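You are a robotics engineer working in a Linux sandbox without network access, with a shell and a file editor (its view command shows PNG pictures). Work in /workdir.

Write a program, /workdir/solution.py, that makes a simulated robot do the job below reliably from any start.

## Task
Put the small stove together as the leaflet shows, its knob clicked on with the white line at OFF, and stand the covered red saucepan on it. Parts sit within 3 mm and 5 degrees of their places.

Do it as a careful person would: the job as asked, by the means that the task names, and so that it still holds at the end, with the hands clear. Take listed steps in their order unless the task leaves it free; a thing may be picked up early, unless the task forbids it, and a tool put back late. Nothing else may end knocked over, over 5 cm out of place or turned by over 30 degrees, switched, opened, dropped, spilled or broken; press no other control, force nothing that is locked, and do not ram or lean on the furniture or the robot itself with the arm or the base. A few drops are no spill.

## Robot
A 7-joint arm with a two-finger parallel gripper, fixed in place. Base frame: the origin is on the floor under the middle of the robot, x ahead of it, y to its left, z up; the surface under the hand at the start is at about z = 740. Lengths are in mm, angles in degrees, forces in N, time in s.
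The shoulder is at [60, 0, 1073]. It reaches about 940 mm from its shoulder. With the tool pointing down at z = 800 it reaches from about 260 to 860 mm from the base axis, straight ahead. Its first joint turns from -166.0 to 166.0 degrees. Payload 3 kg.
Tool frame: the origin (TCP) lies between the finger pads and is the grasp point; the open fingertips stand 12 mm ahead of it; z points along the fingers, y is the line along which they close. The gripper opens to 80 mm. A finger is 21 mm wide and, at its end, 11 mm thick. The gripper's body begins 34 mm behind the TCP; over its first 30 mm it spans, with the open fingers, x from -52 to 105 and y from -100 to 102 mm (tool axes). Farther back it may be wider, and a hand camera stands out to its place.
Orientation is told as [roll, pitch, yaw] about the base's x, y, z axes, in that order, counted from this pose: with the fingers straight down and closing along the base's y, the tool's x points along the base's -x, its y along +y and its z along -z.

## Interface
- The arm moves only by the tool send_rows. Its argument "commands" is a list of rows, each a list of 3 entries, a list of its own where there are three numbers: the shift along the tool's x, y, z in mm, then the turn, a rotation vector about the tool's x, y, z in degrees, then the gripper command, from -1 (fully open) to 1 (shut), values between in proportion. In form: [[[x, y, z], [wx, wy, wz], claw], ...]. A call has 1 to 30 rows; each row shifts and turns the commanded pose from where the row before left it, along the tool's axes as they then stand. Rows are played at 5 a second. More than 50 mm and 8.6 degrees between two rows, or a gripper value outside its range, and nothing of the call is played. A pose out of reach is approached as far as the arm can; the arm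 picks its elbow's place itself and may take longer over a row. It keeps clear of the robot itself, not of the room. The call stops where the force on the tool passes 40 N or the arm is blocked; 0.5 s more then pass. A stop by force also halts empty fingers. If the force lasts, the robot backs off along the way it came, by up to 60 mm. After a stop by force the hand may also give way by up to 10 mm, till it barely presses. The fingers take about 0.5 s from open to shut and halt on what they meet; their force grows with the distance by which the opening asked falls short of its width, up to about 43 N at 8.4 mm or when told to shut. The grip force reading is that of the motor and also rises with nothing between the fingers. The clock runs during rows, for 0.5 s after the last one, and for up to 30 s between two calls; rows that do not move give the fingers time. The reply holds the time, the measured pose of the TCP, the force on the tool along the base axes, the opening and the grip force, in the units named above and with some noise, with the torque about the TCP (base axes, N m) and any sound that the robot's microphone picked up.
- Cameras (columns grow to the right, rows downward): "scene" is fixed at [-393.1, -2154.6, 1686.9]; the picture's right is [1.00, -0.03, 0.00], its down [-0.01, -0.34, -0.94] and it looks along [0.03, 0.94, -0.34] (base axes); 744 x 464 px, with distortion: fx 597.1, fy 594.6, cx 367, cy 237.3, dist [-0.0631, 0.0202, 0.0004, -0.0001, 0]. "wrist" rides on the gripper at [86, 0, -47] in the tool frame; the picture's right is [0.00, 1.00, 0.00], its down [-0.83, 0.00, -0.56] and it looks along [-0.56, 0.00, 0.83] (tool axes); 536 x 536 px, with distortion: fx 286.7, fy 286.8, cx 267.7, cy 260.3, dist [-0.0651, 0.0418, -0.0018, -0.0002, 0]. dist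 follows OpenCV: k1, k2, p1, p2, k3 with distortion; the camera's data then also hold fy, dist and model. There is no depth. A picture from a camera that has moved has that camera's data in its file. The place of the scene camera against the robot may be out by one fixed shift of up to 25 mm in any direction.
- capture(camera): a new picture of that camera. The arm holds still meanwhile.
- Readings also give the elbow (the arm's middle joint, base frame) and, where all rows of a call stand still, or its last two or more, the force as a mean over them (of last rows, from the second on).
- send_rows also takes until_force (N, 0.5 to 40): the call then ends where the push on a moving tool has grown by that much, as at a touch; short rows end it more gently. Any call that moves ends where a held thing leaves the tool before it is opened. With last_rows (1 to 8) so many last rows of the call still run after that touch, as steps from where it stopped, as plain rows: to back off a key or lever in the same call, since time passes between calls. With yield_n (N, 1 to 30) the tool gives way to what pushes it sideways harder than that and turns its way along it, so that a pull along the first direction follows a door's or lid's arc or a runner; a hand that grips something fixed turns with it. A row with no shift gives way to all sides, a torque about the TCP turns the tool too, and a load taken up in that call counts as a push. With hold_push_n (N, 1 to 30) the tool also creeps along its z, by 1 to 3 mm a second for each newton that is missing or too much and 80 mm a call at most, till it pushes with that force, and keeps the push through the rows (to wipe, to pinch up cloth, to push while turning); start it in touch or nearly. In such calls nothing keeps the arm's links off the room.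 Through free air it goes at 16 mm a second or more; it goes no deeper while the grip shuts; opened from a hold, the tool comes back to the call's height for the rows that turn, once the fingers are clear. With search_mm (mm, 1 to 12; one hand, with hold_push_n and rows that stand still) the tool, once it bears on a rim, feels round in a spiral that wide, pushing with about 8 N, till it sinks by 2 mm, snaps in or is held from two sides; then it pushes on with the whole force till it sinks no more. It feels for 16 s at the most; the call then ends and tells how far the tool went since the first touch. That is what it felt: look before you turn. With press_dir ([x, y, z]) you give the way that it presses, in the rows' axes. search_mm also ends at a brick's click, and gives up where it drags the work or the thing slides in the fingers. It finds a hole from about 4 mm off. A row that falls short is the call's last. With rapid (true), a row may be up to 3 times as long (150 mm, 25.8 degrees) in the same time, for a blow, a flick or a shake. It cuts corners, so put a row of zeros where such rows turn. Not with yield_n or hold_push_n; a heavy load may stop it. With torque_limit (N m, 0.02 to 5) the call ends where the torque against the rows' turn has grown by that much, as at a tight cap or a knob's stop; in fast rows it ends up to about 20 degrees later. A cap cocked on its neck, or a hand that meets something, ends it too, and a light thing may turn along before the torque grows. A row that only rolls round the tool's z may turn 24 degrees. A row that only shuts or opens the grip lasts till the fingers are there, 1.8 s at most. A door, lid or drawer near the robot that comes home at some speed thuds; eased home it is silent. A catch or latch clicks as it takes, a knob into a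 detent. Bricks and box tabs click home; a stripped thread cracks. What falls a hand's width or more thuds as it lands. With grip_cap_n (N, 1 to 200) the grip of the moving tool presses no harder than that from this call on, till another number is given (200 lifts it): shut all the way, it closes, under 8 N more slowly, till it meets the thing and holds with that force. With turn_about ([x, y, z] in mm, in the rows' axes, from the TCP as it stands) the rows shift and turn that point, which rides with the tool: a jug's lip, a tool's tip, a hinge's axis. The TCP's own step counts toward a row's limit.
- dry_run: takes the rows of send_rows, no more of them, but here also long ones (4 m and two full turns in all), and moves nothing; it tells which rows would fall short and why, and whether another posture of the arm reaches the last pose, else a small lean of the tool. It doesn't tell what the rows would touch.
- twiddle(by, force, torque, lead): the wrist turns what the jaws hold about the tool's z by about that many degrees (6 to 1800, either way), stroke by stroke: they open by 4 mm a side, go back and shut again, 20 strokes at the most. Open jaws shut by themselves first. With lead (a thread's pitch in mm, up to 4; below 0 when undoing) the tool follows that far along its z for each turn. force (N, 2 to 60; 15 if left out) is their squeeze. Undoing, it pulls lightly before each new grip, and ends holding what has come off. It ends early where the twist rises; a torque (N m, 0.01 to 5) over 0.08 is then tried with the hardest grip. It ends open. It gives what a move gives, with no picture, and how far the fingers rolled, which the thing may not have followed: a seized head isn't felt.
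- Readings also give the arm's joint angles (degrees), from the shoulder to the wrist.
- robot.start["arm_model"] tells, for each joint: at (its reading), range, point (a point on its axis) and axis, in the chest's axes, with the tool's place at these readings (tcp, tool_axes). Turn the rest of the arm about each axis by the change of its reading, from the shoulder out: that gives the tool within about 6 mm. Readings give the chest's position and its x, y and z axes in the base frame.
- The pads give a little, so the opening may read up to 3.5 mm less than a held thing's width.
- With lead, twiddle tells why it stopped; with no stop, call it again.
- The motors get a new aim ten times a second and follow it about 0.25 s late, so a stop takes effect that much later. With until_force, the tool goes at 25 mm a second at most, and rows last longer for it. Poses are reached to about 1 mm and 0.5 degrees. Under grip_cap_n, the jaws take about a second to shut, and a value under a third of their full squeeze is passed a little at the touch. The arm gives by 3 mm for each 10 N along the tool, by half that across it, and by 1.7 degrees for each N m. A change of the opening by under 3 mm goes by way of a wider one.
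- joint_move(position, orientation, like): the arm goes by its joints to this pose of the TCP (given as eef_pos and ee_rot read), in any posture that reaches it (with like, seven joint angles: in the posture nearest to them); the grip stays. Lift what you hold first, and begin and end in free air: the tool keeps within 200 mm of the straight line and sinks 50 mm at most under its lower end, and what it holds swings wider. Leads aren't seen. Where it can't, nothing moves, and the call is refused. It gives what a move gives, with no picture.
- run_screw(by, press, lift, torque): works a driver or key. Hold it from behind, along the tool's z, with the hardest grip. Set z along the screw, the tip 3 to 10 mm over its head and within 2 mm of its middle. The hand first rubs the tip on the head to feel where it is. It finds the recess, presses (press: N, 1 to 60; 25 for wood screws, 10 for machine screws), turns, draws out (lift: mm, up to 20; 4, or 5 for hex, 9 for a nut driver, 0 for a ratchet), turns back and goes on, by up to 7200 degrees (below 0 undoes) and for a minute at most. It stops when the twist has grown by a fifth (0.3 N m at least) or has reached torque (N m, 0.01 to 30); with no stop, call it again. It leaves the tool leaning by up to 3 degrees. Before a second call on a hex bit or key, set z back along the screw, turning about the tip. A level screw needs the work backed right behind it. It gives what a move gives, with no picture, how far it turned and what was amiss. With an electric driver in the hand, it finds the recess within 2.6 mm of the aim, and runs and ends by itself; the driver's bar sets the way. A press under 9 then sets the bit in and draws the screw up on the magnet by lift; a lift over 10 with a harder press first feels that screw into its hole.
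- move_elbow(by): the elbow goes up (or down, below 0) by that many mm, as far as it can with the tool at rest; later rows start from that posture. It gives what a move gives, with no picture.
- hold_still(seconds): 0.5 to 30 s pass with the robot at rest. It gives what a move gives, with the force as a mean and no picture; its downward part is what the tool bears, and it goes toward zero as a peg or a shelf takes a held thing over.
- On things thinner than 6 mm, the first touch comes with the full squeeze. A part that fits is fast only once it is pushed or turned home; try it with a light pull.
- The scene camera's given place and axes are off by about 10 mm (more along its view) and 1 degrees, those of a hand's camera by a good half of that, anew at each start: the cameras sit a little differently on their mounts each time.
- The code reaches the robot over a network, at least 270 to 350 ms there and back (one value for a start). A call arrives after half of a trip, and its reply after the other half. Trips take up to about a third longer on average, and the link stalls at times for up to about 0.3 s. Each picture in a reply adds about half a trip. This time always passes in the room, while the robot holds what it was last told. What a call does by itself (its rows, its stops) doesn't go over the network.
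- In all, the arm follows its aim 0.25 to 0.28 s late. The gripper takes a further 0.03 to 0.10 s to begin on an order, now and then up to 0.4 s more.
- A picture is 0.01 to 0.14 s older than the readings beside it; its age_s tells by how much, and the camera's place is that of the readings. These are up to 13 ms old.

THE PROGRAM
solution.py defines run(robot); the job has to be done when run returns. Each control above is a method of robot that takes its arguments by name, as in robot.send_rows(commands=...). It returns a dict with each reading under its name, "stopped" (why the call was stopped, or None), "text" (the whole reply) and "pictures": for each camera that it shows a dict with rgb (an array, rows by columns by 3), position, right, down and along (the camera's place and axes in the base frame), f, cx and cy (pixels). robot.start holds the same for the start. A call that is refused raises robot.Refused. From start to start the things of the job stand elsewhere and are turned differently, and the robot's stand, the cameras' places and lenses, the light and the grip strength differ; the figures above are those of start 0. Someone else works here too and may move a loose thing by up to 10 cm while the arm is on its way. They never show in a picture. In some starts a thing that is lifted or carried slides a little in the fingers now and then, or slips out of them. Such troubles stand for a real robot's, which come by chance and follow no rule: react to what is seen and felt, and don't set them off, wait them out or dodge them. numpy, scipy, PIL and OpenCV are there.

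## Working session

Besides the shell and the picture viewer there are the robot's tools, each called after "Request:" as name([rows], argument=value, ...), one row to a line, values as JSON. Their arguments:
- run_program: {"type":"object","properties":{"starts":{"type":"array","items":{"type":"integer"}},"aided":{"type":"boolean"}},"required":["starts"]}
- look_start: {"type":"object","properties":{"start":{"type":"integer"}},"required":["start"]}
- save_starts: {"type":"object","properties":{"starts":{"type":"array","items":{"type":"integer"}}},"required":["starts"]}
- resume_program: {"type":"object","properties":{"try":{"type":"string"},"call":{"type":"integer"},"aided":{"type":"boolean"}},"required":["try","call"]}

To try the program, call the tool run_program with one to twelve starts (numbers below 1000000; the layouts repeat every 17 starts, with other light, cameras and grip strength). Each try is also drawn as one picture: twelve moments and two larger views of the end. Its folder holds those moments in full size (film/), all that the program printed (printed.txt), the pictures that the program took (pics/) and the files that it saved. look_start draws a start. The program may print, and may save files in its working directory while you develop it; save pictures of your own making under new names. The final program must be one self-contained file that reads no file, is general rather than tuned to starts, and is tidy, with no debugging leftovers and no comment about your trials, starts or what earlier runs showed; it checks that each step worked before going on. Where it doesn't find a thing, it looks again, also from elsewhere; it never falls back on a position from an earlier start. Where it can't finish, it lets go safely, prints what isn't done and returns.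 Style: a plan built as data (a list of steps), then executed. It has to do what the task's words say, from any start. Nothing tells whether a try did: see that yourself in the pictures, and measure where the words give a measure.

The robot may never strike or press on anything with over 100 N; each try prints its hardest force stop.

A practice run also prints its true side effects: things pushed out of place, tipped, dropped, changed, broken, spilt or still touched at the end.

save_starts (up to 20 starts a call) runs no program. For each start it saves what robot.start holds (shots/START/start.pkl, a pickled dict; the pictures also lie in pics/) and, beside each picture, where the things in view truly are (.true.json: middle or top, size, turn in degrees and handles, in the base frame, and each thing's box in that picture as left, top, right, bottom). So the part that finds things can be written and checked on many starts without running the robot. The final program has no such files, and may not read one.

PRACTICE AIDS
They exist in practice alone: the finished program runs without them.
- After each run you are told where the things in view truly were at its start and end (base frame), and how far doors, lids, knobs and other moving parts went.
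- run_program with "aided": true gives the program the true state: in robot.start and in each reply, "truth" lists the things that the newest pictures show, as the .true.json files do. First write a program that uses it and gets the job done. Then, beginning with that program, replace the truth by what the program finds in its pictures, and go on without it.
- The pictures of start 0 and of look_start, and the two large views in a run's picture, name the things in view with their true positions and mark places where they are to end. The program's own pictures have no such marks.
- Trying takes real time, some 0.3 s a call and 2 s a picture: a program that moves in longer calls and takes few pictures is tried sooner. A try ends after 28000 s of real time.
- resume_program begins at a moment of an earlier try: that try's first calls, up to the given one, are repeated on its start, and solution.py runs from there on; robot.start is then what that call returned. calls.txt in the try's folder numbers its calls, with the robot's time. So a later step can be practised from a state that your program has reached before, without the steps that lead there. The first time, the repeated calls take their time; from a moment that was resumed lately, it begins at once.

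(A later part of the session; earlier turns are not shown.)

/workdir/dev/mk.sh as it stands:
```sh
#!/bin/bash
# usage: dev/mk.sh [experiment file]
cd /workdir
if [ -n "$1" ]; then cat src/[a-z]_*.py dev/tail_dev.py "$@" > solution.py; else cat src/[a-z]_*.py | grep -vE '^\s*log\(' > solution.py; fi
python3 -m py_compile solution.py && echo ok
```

Request:
resume_program(try="runs/049_start1711", call=198)

```text
start 1711: the program ran to its end; ended at 742 s after 89 calls; force stops 0; side effects: none; picture: runs/053_start1711/film.png
truly, at the start (base frame, mm): small steel stove middle [383.0, 453.0, 794.0], turned -43.0 degrees; drip tray middle [173.0, 555.0, 753.0], turned -47.0 degrees; burner base middle [715.0, 186.0, 759.0], turned -25.0 degrees; brass flame ring middle [752.0, 307.0, 756.0], turned 72.0 degrees; burner cap middle [362.0, 760.0, 748.0], turned -138.0 degrees; small pan support middle [132.0, 807.0, 778.0], turned 46.0 degrees; red saucepan middle [520.0, 208.0, 787.0], turned -43.0 degrees; red saucepan lid middle [584.0, 349.0, 764.0], turned 133.0 degrees; stove knob middle [328.0, 681.0, 760.0], turned -138.0 degrees
truly, at the end (base frame, mm): small steel stove middle [383.0, 453.0, 794.0], turned -43.0 degrees; drip tray middle [391.0, 478.0, 828.0], turned -106.0 degrees; burner base middle [392.0, 477.0, 840.0], turned 22.0 degrees; brass flame ring middle [393.0, 478.0, 859.0], turned 90.0 degrees; burner cap middle [362.0, 760.0, 748.0], turned -138.0 degrees; small pan support middle [130.0, 807.0, 778.0], turned 46.0 degrees; red saucepan middle [520.0, 208.0, 787.0], turned -43.0 degrees; red saucepan lid middle [584.0, 349.0, 764.0], turned 133.0 degrees; stove knob middle [328.0, 681.0, 760.0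], turned -138.0 degrees; white work board middle [372.0, 456.0, 743.0], turned -43.0 degrees
#67 TROUBLE the hand cannot get at the burner cap
#69 TROUBLE the hand cannot get at the burner cap
#71 TROUBLE the hand cannot get at the burner cap
cpu 172
```

```bash
cd /workdir; grep -vE "remeasure|held|settle" runs/053_start1711/log.txt | cut -c1-150 | head -50; grep -E "leant|blocked" runs/053_start1711/arm.txt | cut -c1-200
```

```text
#3 grasp burner cap 46.64 (317.1 834.6 766.2|31.8 48.7 -88.2) 32.4 False
#7   unwound [54.8, -19.7, 11.1, 132.0, 4.3, 67.1, -3.3]
#12   wrist room -13.8
#13 grasp burner cap 42.81 (323.5 831.7 762.5|43.9 23.4 -139.6) 32.4 False
#17   wrist room 22.4
#21   at grasp False (-0.2 0.1 -0.2|0.2 -0.0 0.1)
#22 REACHED (319, 837) actual wrist room 22.4 [75.9, 82.4, -6.1, 40.7, -29.0, 27.1, -114.3]
#28 grasp burner cap 33.48 (327.3 832.8 762.6|34.2 40.8 -92.0) 32.4 False
#33   wrist room -3.8
#34 grasp burner cap 54.04 (317.1 831.0 761.3|20.2 -22.8 47.7) 32.4 False
#39   wrist room 35.7
#42   at grasp False (-0.1 -0.0 -0.2|-0.2 -0.0 0.0)
#43 REACHED (319, 837) actual wrist room 34.6 [83.8, 85.0, -25.4, 38.8, 30.0, 30.7, 16.8]
#48 grasp burner cap 33.57 (327.3 831.9 762.3|33.1 39.3 -92.4) 32.4 False
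#53   wrist room -1.4
#54 grasp burner cap 56.49 (323.4 828.9 761.0|19.4 -23.3 52.0) 32.4 False
#59   wrist room 37.2
#62   at grasp False (0.1 0.6 0.1|0.2 -0.2 0.0)
#63 REACHED (319, 837) actual wrist room 35.4 [82.7, 85.0, -24.0, 38.4, 28.1, 30.8, 12.5]
#67 TROUBLE the hand cannot get at the burner cap
#69 TROUBLE the hand cannot get at the burner cap
#71 TROUBLE the hand cannot get at the burner cap
#75 grasp burner cap 17.8 (335.0 822.0 761.4|26.1 21.9 -97.4) 32.4 True
#80   wrist room 40.0
#83   at grasp False (0.1 -0.2 -0.2|-0.0 0.2 -0.3)
#84 REACHED (335, 822) actual wrist room 40.0 [71.2, 79.7, 0.4, 45.0, 9.4, 25.8, -196.4]
```

```bash
cd /workdir; dev/mk.sh; diff dev/final_049.py solution.py; awk 'length>120' solution.py | wc -l; cp solution.py dev/final_054.py; cp -r src dev/src_054; md5sum solution.py
```

```text
ok
853c853
< UPPER_ARM, FOREARM, WRIST_OFFSET = 327.0, 393.0, 88.0
---
> UPPER_ARM, FOREARM, WRIST_OFFSET, HAND_LENGTH = 327.0, 393.0, 88.0, 207.0
860c860
<     return apply(tool, [0, 0, -207]) - SHOULDER
---
>     return apply(tool, [0, 0, -HAND_LENGTH]) - SHOULDER
955a956,960
>     @property
>     def wrist(self):
>         """Where the wrist lies in the tool frame, by the joints' readings."""
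>         return shift(z=-HAND_LENGTH) @ turn(z=-self.joints[6]) @ shift(x=WRIST_OFFSET) @ turn(y=-self.joints[5])
> 
966c971
<         self.leaning = "leant on" in reply["text"]
---
>         self.leaning = "leant on" in reply["text"] or "was blocked" in reply["text"]
1017c1022
<             if apart(self.pose, goal) > 1.1 or angle_between(self.pose, goal) > 1.0:
---
>             if not self.leaning and (apart(self.pose, goal) > 1.1 or angle_between(self.pose, goal) > 1.0):
1050a1056
> WRIST_ROOM = 8.0
1116a1123,1133
> def discouragement(tool, failures):
>     """What it costs to come near the (tool pose, whether the arm itself was in the way) of grasps that failed."""
>     cost = 0.0
>     for failed, obstructed in failures:
>         if np.linalg.norm(wrist_of(tool) - wrist_of(failed)) < 25:
>             cost += 100.0 if obstructed else 1.5
>         if apart(tool, failed) < 15 and angle_between(tool, failed) < 25:
>             cost += 3.0
>     return cost
> 
> 
1177c1194
< def pinches(name, place, obstacles):
---
> def pinches(name, place, obstacles, failures):
1195c1212,1213
<         return grasp.cost + max(0.0, (stretch(tool) - 700) / 6) ** 2 - room - 5 * min(room, 4.0)
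---
>         effort = grasp.cost + max(0.0, (stretch(tool) - 700) / 6) ** 2 + discouragement(tool, failures)
>         return effort - room - 5 * min(room, 4.0)
1551,1555c1569
<             tool = grasp.tool(place)
<             failures = sum(3.0 * (apart(tool, failed) < 15 and angle_between(tool, failed) < 25)
<                            + (25.0 if leant else 1.5) * (np.linalg.norm(wrist_of(tool) - wrist_of(failed)) < 25)
<                            for failed, leant in self.failed_grasps)
<             return grasp.cost + strain(tool) + failures
---
>             return grasp.cost + strain(grasp.tool(place)) + discouragement(grasp.tool(place), self.failed_grasps)
1576c1590
<                        for grasp in pinches(name, place, others)]
---
>                        for grasp in pinches(name, place, others, self.failed_grasps)]
1627,1628c1641,1644
<                 self.confirm(name, pictures, (2, 2, 1.5, 4, 4, 4))
<                 if self.still_suits(name, grasp, expected):
---
>                 tool = grasp.tool(self.confirm(name, pictures, (2, 2, 1.5, 4, 4, 4)))
>                 if clearance(apply(tool @ self.arm.wrist, WRIST), screens) < WRIST_ROOM:
>                     self.failed_grasps.append((tool, True))
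>                 elif self.still_suits(name, grasp, expected):
1640,1644c1656,1660
<         arm.move(grasp.tool(place, 25), stride=5.0, until_force=8)
<         arm.settle(grasp.tool(place, 25))
<         stopped = arm.follow([grasp.tool(place)], 2.5, until_force=5)
<         if not stopped and not arm.leaning:
<             arm.settle(grasp.tool(place), until_force=5)
---
>         with suppress(Trouble):
>             for back, stride, force in ((25, 5.0, 8), (0, 2.5, 5)):
>                 if not arm.leaning:
>                     arm.move(grasp.tool(place, back), stride=stride, until_force=force)
>                     arm.settle(grasp.tool(place, back), until_force=force)
0
59e4a97666caa3fc3da94759c1db3d9a  solution.py
```

Request:
run_program(starts=[1712,1713,1714,1715,1716,1717,1718,1719,1720,1721,1722,1723], aided=false)

```text
start 1712: the program ran to its end; ended at 685 s after 373 calls; force stops 0; side effects: none; picture: runs/054_start1712/film.png
truly, at the start (base frame, mm): small steel stove middle [489.0, 432.0, 794.0], turned -43.0 degrees; drip tray middle [258.0, 533.0, 753.0], turned 137.0 degrees; burner base middle [795.0, 186.0, 761.0], turned 41.0 degrees; brass flame ring middle [831.0, 312.0, 756.0], turned 164.0 degrees; small pan support middle [336.0, 767.0, 778.0], turned 129.0 degrees; red saucepan middle [625.0, 186.0, 787.0], turned -43.0 degrees; red saucepan lid middle [702.0, 348.0, 764.0], turned 137.0 degrees; stove knob middle [376.0, 577.0, 760.0], turned -165.0 degrees; white work board middle [479.0, 435.0, 743.0], turned -43.0 degrees
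truly, at the end (base frame, mm): small steel stove middle [489.0, 432.0, 794.0], turned -43.0 degrees; drip tray middle [499.0, 457.0, 828.0], turned 94.0 degrees; burner base middle [500.0, 456.0, 840.0], turned 58.0 degrees; brass flame ring middle [500.0, 456.0, 859.0], turned 121.0 degrees; small pan support middle [499.0, 457.0, 853.0], turned 137.0 degrees; red saucepan middle [474.0, 507.0, 926.0], turned 117.0 degrees; red saucepan lid middle [500.0, 456.0, 967.0], turned -117.0 degrees; stove knob middle [474.0, 311.0, 837.0], turned -44.0 degrees; white work board middle [479.0, 435.0, 743.0], turned -43.0 degrees
The stove is put together and the covered saucepan stands on it.

start 1713: the program ran to its end; ended at 699 s after 370 calls; force stops 0; side effects: none; picture: runs/054_start1713/film.png
truly, at the start (base frame, mm): small steel stove middle [537.0, 8.0, 794.0], turned -90.0 degrees; drip tray middle [452.0, 246.0, 753.0], turned 90.0 degrees; burner base middle [569.0, -430.0, 755.0], turned 30.0 degrees; brass flame ring middle [761.0, -188.0, 750.0], turned -3.0 degrees; burner cap middle [413.0, 479.0, 748.0], turned 158.0 degrees; small pan support middle [661.0, 401.0, 777.0], turned -149.0 degrees; red saucepan middle [452.0, -259.0, 787.0], turned -90.0 degrees; red saucepan lid middle [622.0, -204.0, 764.0], turned 90.0 degrees; stove knob middle [628.0, 181.0, 760.0], turned -84.0 degrees
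truly, at the end (base frame, mm): small steel stove middle [537.0, 8.0, 794.0], turned -90.0 degrees; drip tray middle [561.0, 19.0, 828.0], turned 30.0 degrees; burner base middle [562.0, 18.0, 840.0], turned 75.0 degrees; brass flame ring middle [563.0, 17.0, 859.0], turned 12.0 degrees; small pan support middle [563.0, 19.0, 853.0], turned 180.0 degrees; red saucepan middle [582.0, 71.0, 926.0], turned 70.0 degrees; red saucepan lid middle [562.0, 17.0, 967.0], turned -165.0 degrees; stove knob middle [439.0, -64.0, 837.0], turned -90.0 degrees; white work board middle [532.0, 18.0, 743.0], turned -90.0 degrees
The stove is put together and the covered saucepan stands on it.

start 1714: the program ran to its end; ended at 641 s after 346 calls; force stops 0; side effects: none; picture: runs/054_start1714/film.png
truly, at the start (base frame, mm): small steel stove middle [537.0, 58.0, 794.0], turned -90.0 degrees; drip tray middle [452.0, 296.0, 753.0], turned 90.0 degrees; burner base middle [539.0, -401.0, 755.0], turned -71.0 degrees; brass flame ring middle [638.0, -378.0, 750.0], turned 170.0 degrees; burner cap middle [359.0, 436.0, 754.0], turned 151.0 degrees; small pan support middle [689.0, 376.0, 778.0], turned 179.0 degrees; red saucepan middle [452.0, -209.0, 787.0], turned -90.0 degrees; red saucepan lid middle [622.0, -154.0, 764.0], turned 90.0 degrees; stove knob middle [748.0, 74.0, 754.0], turned -21.0 degrees; white work board middle [532.0, 68.0, 743.0], turned -90.0 degrees
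truly, at the end (base frame, mm): small steel stove middle [537.0, 58.0, 794.0], turned -90.0 degrees; drip tray middle [562.0, 68.0, 828.0], turned 29.0 degrees; burner base middle [562.0, 67.0, 840.0], turned -26.0 degrees; brass flame ring middle [562.0, 68.0, 859.0], turned 140.0 degrees; small pan support middle [562.0, 67.0, 853.0], turned 180.0 degrees; red saucepan middle [583.0, 121.0, 926.0], turned 69.0 degrees; red saucepan lid middle [563.0, 67.0, 967.0], turned -165.0 degrees; stove knob middle [439.0, -14.0, 837.0], turned -88.0 degrees; white work board middle [532.0, 68.0, 743.0], turned -90.0 degrees
The stove is put together and the covered saucepan stands on it.

start 1715: the program ran to its end; ended at 652 s after 345 calls; force stops 0; side effects: none; picture: runs/054_start1715/film.png
truly, at the start (base frame, mm): small steel stove middle [469.0, 356.0, 794.0], turned -45.0 degrees; drip tray middle [194.0, 473.0, 753.0], turned -168.0 degrees; burner base middle [776.0, 99.0, 761.0], turned -178.0 degrees; brass flame ring middle [920.0, 182.0, 750.0], turned 153.0 degrees; small pan support middle [267.0, 734.0, 777.0], turned -18.0 degrees; red saucepan middle [597.0, 107.0, 787.0], turned -45.0 degrees; red saucepan lid middle [733.0, 280.0, 764.0], turned -166.0 degrees; stove knob middle [563.0, 575.0, 754.0], turned -47.0 degrees; white work board middle [458.0, 360.0, 743.0], turned -45.0 degrees
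truly, at the end (base frame, mm): small steel stove middle [469.0, 356.0, 794.0], turned -45.0 degrees; drip tray middle [479.0, 382.0, 828.0], turned 132.0 degrees; burner base middle [480.0, 381.0, 840.0], turned -148.0 degrees; brass flame ring middle [480.0, 379.0, 859.0], turned 48.0 degrees; small pan support middle [480.0, 382.0, 853.0], turned -45.0 degrees; red saucepan middle [455.0, 432.0, 926.0], turned 115.0 degrees; red saucepan lid middle [480.0, 379.0, 967.0], turned -166.0 degrees; stove knob middle [450.0, 236.0, 837.0], turned -44.0 degrees; white work board middle [458.0, 360.0, 743.0], turned -45.0 degrees
The stove is put together and the covered saucepan stands on it.

start 1716: the program ran to its end; ended at 858 s after 443 calls; force stops 0; side effects: none; picture: runs/054_start1716/film.png
truly, at the start (base frame, mm): small steel stove middle [485.0, 416.0, 794.0], turned -45.0 degrees; drip tray middle [257.0, 525.0, 753.0], turned 135.0 degrees; burner base middle [748.0, 217.0, 761.0], turned -50.0 degrees; brass flame ring middle [816.0, 128.0, 750.0], turned 121.0 degrees; burner cap middle [138.0, 569.0, 754.0], turned 163.0 degrees; small pan support middle [305.0, 787.0, 777.0], turned 93.0 degrees; red saucepan middle [617.0, 108.0, 787.0], turned -45.0 degrees; red saucepan lid middle [694.0, 325.0, 764.0], turned 135.0 degrees; stove knob middle [625.0, 570.0, 754.0], turned -174.0 degrees
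truly, at the end (base frame, mm): small steel stove middle [485.0, 415.0, 794.0], turned -45.0 degrees; drip tray middle [495.0, 441.0, 828.0], turned 91.0 degrees; burner base middle [496.0, 439.0, 840.0], turned -14.0 degrees; brass flame ring middle [496.0, 440.0, 859.0], turned 121.0 degrees; small pan support middle [495.0, 441.0, 853.0], turned 135.0 degrees; red saucepan middle [471.0, 492.0, 926.0], turned 115.0 degrees; red saucepan lid middle [495.0, 441.0, 967.0], turned -120.0 degrees; stove knob middle [466.0, 295.0, 837.0], turned -45.0 degrees; white work board middle [474.0, 419.0, 743.0], turned -45.0 degrees
Setback: the knob is not where it was.
The stove is put together and the covered saucepan stands on it.

start 1717: the program ran to its end; ended at 707 s after 376 calls; force stops 0; side effects: none; picture: runs/054_start1717/film.png
truly, at the start (base frame, mm): small steel stove middle [492.0, 57.0, 794.0], turned -89.0 degrees; drip tray middle [404.0, 294.0, 753.0], turned 91.0 degrees; burner base middle [577.0, -337.0, 761.0], turned -137.0 degrees; brass flame ring middle [666.0, -15.0, 756.0], turned -180.0 degrees; burner cap middle [314.0, 432.0, 754.0], turned 64.0 degrees; small pan support middle [617.0, 427.0, 778.0], turned 127.0 degrees; red saucepan middle [398.0, -276.0, 787.0], turned -84.0 degrees; red saucepan lid middle [580.0, -154.0, 764.0], turned 91.0 degrees; white work board middle [487.0, 67.0, 743.0], turned -89.0 degrees
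truly, at the end (base frame, mm): small steel stove middle [492.0, 57.0, 794.0], turned -89.0 degrees; drip tray middle [517.0, 68.0, 828.0], turned 31.0 degrees; burner base middle [517.0, 68.0, 840.0], turned -91.0 degrees; brass flame ring middle [518.0, 67.0, 859.0], turned -59.0 degrees; small pan support middle [517.0, 67.0, 853.0], turned 91.0 degrees; red saucepan middle [536.0, 121.0, 926.0], turned 71.0 degrees; red saucepan lid middle [516.0, 67.0, 967.0], turned -163.0 degrees; stove knob middle [395.0, -16.0, 837.0], turned -89.0 degrees; white work board middle [487.0, 67.0, 743.0], turned -89.0 degrees
The stove is put together and the covered saucepan stands on it.

start 1718: the program ran to its end; ended at 963 s after 504 calls; force stops 0; side effects: none; picture: runs/054_start1718/film.png
truly, at the start (base frame, mm): small steel stove middle [637.0, 8.0, 794.0], turned -90.0 degrees; drip tray middle [552.0, 246.0, 753.0], turned 90.0 degrees; burner base middle [664.0, -409.0, 760.0], turned -67.0 degrees; brass flame ring middle [781.0, -363.0, 756.0], turned 9.0 degrees; burner cap middle [584.0, 356.0, 754.0], turned -79.0 degrees; small pan support middle [722.0, 345.0, 778.0], turned 100.0 degrees; red saucepan middle [552.0, -259.0, 787.0], turned -90.0 degrees; red saucepan lid middle [722.0, -204.0, 764.0], turned 90.0 degrees; stove knob middle [854.0, 25.0, 754.0], turned 99.0 degrees
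truly, at the end (base frame, mm): small steel stove middle [637.0, 8.0, 794.0], turned -90.0 degrees; drip tray middle [662.0, 19.0, 828.0], turned 29.0 degrees; burner base middle [662.0, 18.0, 840.0], turned -37.0 degrees; brass flame ring middle [662.0, 18.0, 859.0], turned -15.0 degrees; small pan support middle [662.0, 18.0, 853.0], turned 90.0 degrees; red saucepan middle [683.0, 70.0, 926.0], turned 69.0 degrees; red saucepan lid middle [661.0, 17.0, 967.0], turned -167.0 degrees; stove knob middle [539.0, -64.0, 837.0], turned -92.0 degrees; white work board middle [632.0, 18.0, 743.0], turned -90.0 degrees
Setback: the flame ring is not where it was.
Setback: the arm was stopped in row 12: the held thing left the tool.
The pan support has slipped out of the fingers.
Setback: the arm was stopped in row 8: the held thing left the tool.
The saucepan has slipped out of the fingers.
Setback: the arm was stopped in row 1: the held thing left the tool.
The lid has slipped out of the fingers.
The stove is put together and the covered saucepan stands on it.

start 1719: the program ran to its end; ended at 711 s after 386 calls; force stops 0; side effects: none; picture: runs/054_start1719/film.png
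truly, at the start (base frame, mm): small steel stove middle [303.0, 385.0, 794.0], turned -45.0 degrees; burner base middle [690.0, 178.0, 759.0], turned 28.0 degrees; brass flame ring middle [667.0, 281.0, 755.0], turned 62.0 degrees; burner cap middle [288.0, 609.0, 754.0], turned -136.0 degrees; small pan support middle [140.0, 752.0, 777.0], turned -54.0 degrees; red saucepan middle [432.0, 136.0, 787.0], turned -45.0 degrees; red saucepan lid middle [513.0, 296.0, 764.0], turned 135.0 degrees; stove knob middle [197.0, 525.0, 760.0], turned -83.0 degrees; white work board middle [293.0, 389.0, 743.0], turned -45.0 degrees; leaflet middle [518.0, 641.0, 873.0], turned -47.0 degrees
truly, at the end (base frame, mm): small steel stove middle [303.0, 385.0, 794.0], turned -45.0 degrees; drip tray middle [313.0, 411.0, 828.0], turned -30.0 degrees; burner base middle [315.0, 409.0, 840.0], turned 72.0 degrees; brass flame ring middle [315.0, 409.0, 859.0], turned 91.0 degrees; small pan support middle [314.0, 410.0, 853.0], turned -45.0 degrees; red saucepan middle [291.0, 461.0, 926.0], turned 114.0 degrees; red saucepan lid middle [315.0, 410.0, 967.0], turned -105.0 degrees; stove knob middle [285.0, 265.0, 837.0], turned -45.0 degrees; white work board middle [293.0, 389.0, 743.0], turned -45.0 degrees
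The stove is put together and the covered saucepan stands on it.

start 1720: the program ran to its end; ended at 838 s after 430 calls; force stops 0; side effects: none; picture: runs/054_start1720/film.png
truly, at the start (base frame, mm): small steel stove middle [482.0, 429.0, 794.0], turned -46.0 degrees; drip tray middle [254.0, 540.0, 753.0], turned 134.0 degrees; burner base middle [799.0, 156.0, 760.0], turned -143.0 degrees; brass flame ring middle [712.0, 481.0, 753.0], turned 126.0 degrees; burner cap middle [187.0, 624.0, 754.0], turned -40.0 degrees; small pan support middle [335.0, 757.0, 778.0], turned 138.0 degrees; red saucepan middle [608.0, 179.0, 787.0], turned -46.0 degrees; red saucepan lid middle [737.0, 326.0, 764.0], turned -144.0 degrees; stove knob middle [467.0, 700.0, 760.0], turned -141.0 degrees; white work board middle [471.0, 433.0, 743.0], turned -46.0 degrees
truly, at the end (base frame, mm): small steel stove middle [482.0, 429.0, 794.0], turned -46.0 degrees; drip tray middle [492.0, 454.0, 828.0], turned 70.0 degrees; burner base middle [493.0, 455.0, 840.0], turned 156.0 degrees; brass flame ring middle [493.0, 454.0, 859.0], turned -5.0 degrees; small pan support middle [493.0, 454.0, 853.0], turned 134.0 degrees; red saucepan middle [469.0, 505.0, 926.0], turned 114.0 degrees; red saucepan lid middle [493.0, 453.0, 967.0], turned -127.0 degrees; stove knob middle [462.0, 309.0, 837.0], turned -47.0 degrees; white work board middle [471.0, 433.0, 743.0], turned -46.0 degrees
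Setback: the arm was stopped in row 8: the held thing left the tool.
The flame ring has slipped out of the fingers.
The stove is put together and the covered saucepan stands on it.

start 1721: the program ran to its end; ended at 686 s after 369 calls; force stops 0; side effects: none; picture: runs/054_start1721/film.png
truly, at the start (base frame, mm): small steel stove middle [341.0, 416.0, 794.0], turned -44.0 degrees; drip tray middle [111.0, 520.0, 753.0], turned 136.0 degrees; burner base middle [723.0, 282.0, 761.0], turned -17.0 degrees; brass flame ring middle [730.0, 143.0, 750.0], turned 96.0 degrees; small pan support middle [130.0, 771.0, 778.0], turned 57.0 degrees; red saucepan middle [473.0, 169.0, 787.0], turned -44.0 degrees; red saucepan lid middle [552.0, 329.0, 764.0], turned 136.0 degrees; stove knob middle [330.0, 690.0, 758.0], turned -148.0 degrees; white work board middle [330.0, 419.0, 743.0], turned -44.0 degrees
truly, at the end (base frame, mm): small steel stove middle [341.0, 416.0, 794.0], turned -44.0 degrees; drip tray middle [350.0, 441.0, 828.0], turned 61.0 degrees; burner base middle [350.0, 441.0, 840.0], turned 14.0 degrees; brass flame ring middle [351.0, 441.0, 859.0], turned 157.0 degrees; small pan support middle [351.0, 441.0, 853.0], turned 46.0 degrees; red saucepan middle [327.0, 492.0, 926.0], turned 115.0 degrees; red saucepan lid middle [351.0, 440.0, 967.0], turned -103.0 degrees; stove knob middle [324.0, 295.0, 837.0], turned -47.0 degrees; white work board middle [330.0, 419.0, 743.0], turned -44.0 degrees
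Setback: the drip tray is not where it was.
The stove is put together and the covered saucepan stands on it.

start 1722: the program ran to its end; ended at 871 s after 859 calls; force stops 0; side effects: none; picture: runs/054_start1722/film.png
truly, at the start (base frame, mm): small steel stove middle [418.0, 506.0, 794.0], turned -48.0 degrees; drip tray middle [196.0, 627.0, 753.0], turned 132.0 degrees; burner base middle [684.0, 277.0, 761.0], turned 132.0 degrees; brass flame ring middle [765.0, 319.0, 756.0], turned 6.0 degrees; small pan support middle [256.0, 814.0, 778.0], turned 142.0 degrees; red saucepan middle [533.0, 251.0, 787.0], turned -48.0 degrees; red saucepan lid middle [623.0, 405.0, 764.0], turned 132.0 degrees; stove knob middle [445.0, 723.0, 760.0], turned 108.0 degrees
truly, at the end (base frame, mm): small steel stove middle [418.0, 506.0, 794.0], turned -48.0 degrees; drip tray middle [429.0, 531.0, 828.0], turned 53.0 degrees; burner base middle [429.0, 530.0, 840.0], turned 159.0 degrees; brass flame ring middle [429.0, 530.0, 859.0], turned -73.0 degrees; burner cap middle [34.0, 751.0, 752.0], turned -14.0 degrees; small pan support middle [256.0, 814.0, 778.0], turned 142.0 degrees; red saucepan middle [533.0, 251.0, 787.0], turned -48.0 degrees; red saucepan lid middle [623.0, 405.0, 764.0], turned 132.0 degrees; stove knob middle [445.0, 723.0, 760.0], turned 108.0 degrees
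Setback: the hand met something on its way to the burner cap.
Setback: the hand cannot get at the burner cap.
Setback: the hand cannot get at the burner cap.
Setback: the hand cannot get at the burner cap.
Setback: the hand cannot get at the burner cap.
Setback: the hand cannot get at the burner cap.
Setback: the hand cannot get at the burner cap.
Setback: the hand cannot get at the burner cap.
Setback: the hand cannot get at the burner cap.
Setback: the hand cannot get at the burner cap.
Setback: the hand cannot get at the burner cap.
Setback: the hand cannot get at the burner cap.
Setback: the hand cannot get at the burner cap.
Setback: the hand cannot get at the burner cap.
Setback: the hand cannot get at the burner cap.
Setback: the hand cannot get at the burner cap.
Setback: the hand cannot get at the burner cap.
Setback: the hand cannot get at the burner cap.
Stopped: the burner cap could not be put in its place.
Not in place: burner cap, pan support, knob, saucepan, lid.

start 1723: the program ran to its end; ended at 1018 s after 516 calls; force stops 0; side effects: none; picture: runs/054_start1723/film.png
truly, at the start (base frame, mm): small steel stove middle [537.0, 108.0, 794.0], turned -90.0 degrees; drip tray middle [427.0, 344.0, 753.0], turned -76.0 degrees; burner base middle [589.0, -317.0, 759.0], turned 169.0 degrees; brass flame ring middle [709.0, -267.0, 756.0], turned 33.0 degrees; burner cap middle [507.0, 612.0, 748.0], turned 15.0 degrees; small pan support middle [644.0, 464.0, 778.0], turned 176.0 degrees; red saucepan middle [452.0, -159.0, 787.0], turned -90.0 degrees; red saucepan lid middle [597.0, -103.0, 764.0], turned -91.0 degrees; stove knob middle [728.0, 218.0, 758.0], turned -135.0 degrees
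truly, at the end (base frame, mm): small steel stove middle [537.0, 108.0, 794.0], turned -90.0 degrees; drip tray middle [562.0, 119.0, 828.0], turned -152.0 degrees; burner base middle [563.0, 117.0, 840.0], turned -146.0 degrees; brass flame ring middle [563.0, 118.0, 859.0], turned 63.0 degrees; small pan support middle [561.0, 118.0, 853.0], turned 180.0 degrees; red saucepan middle [581.0, 171.0, 926.0], turned 70.0 degrees; red saucepan lid middle [561.0, 118.0, 967.0], turned 29.0 degrees; stove knob middle [439.0, 36.0, 837.0], turned -88.0 degrees; white work board middle [532.0, 118.0, 743.0], turned -90.0 degrees
Setback: the arm was stopped in row 8: the held thing left the tool.
The burner cap has slipped out of the fingers.
The stove is put together and the covered saucepan stands on it.
```

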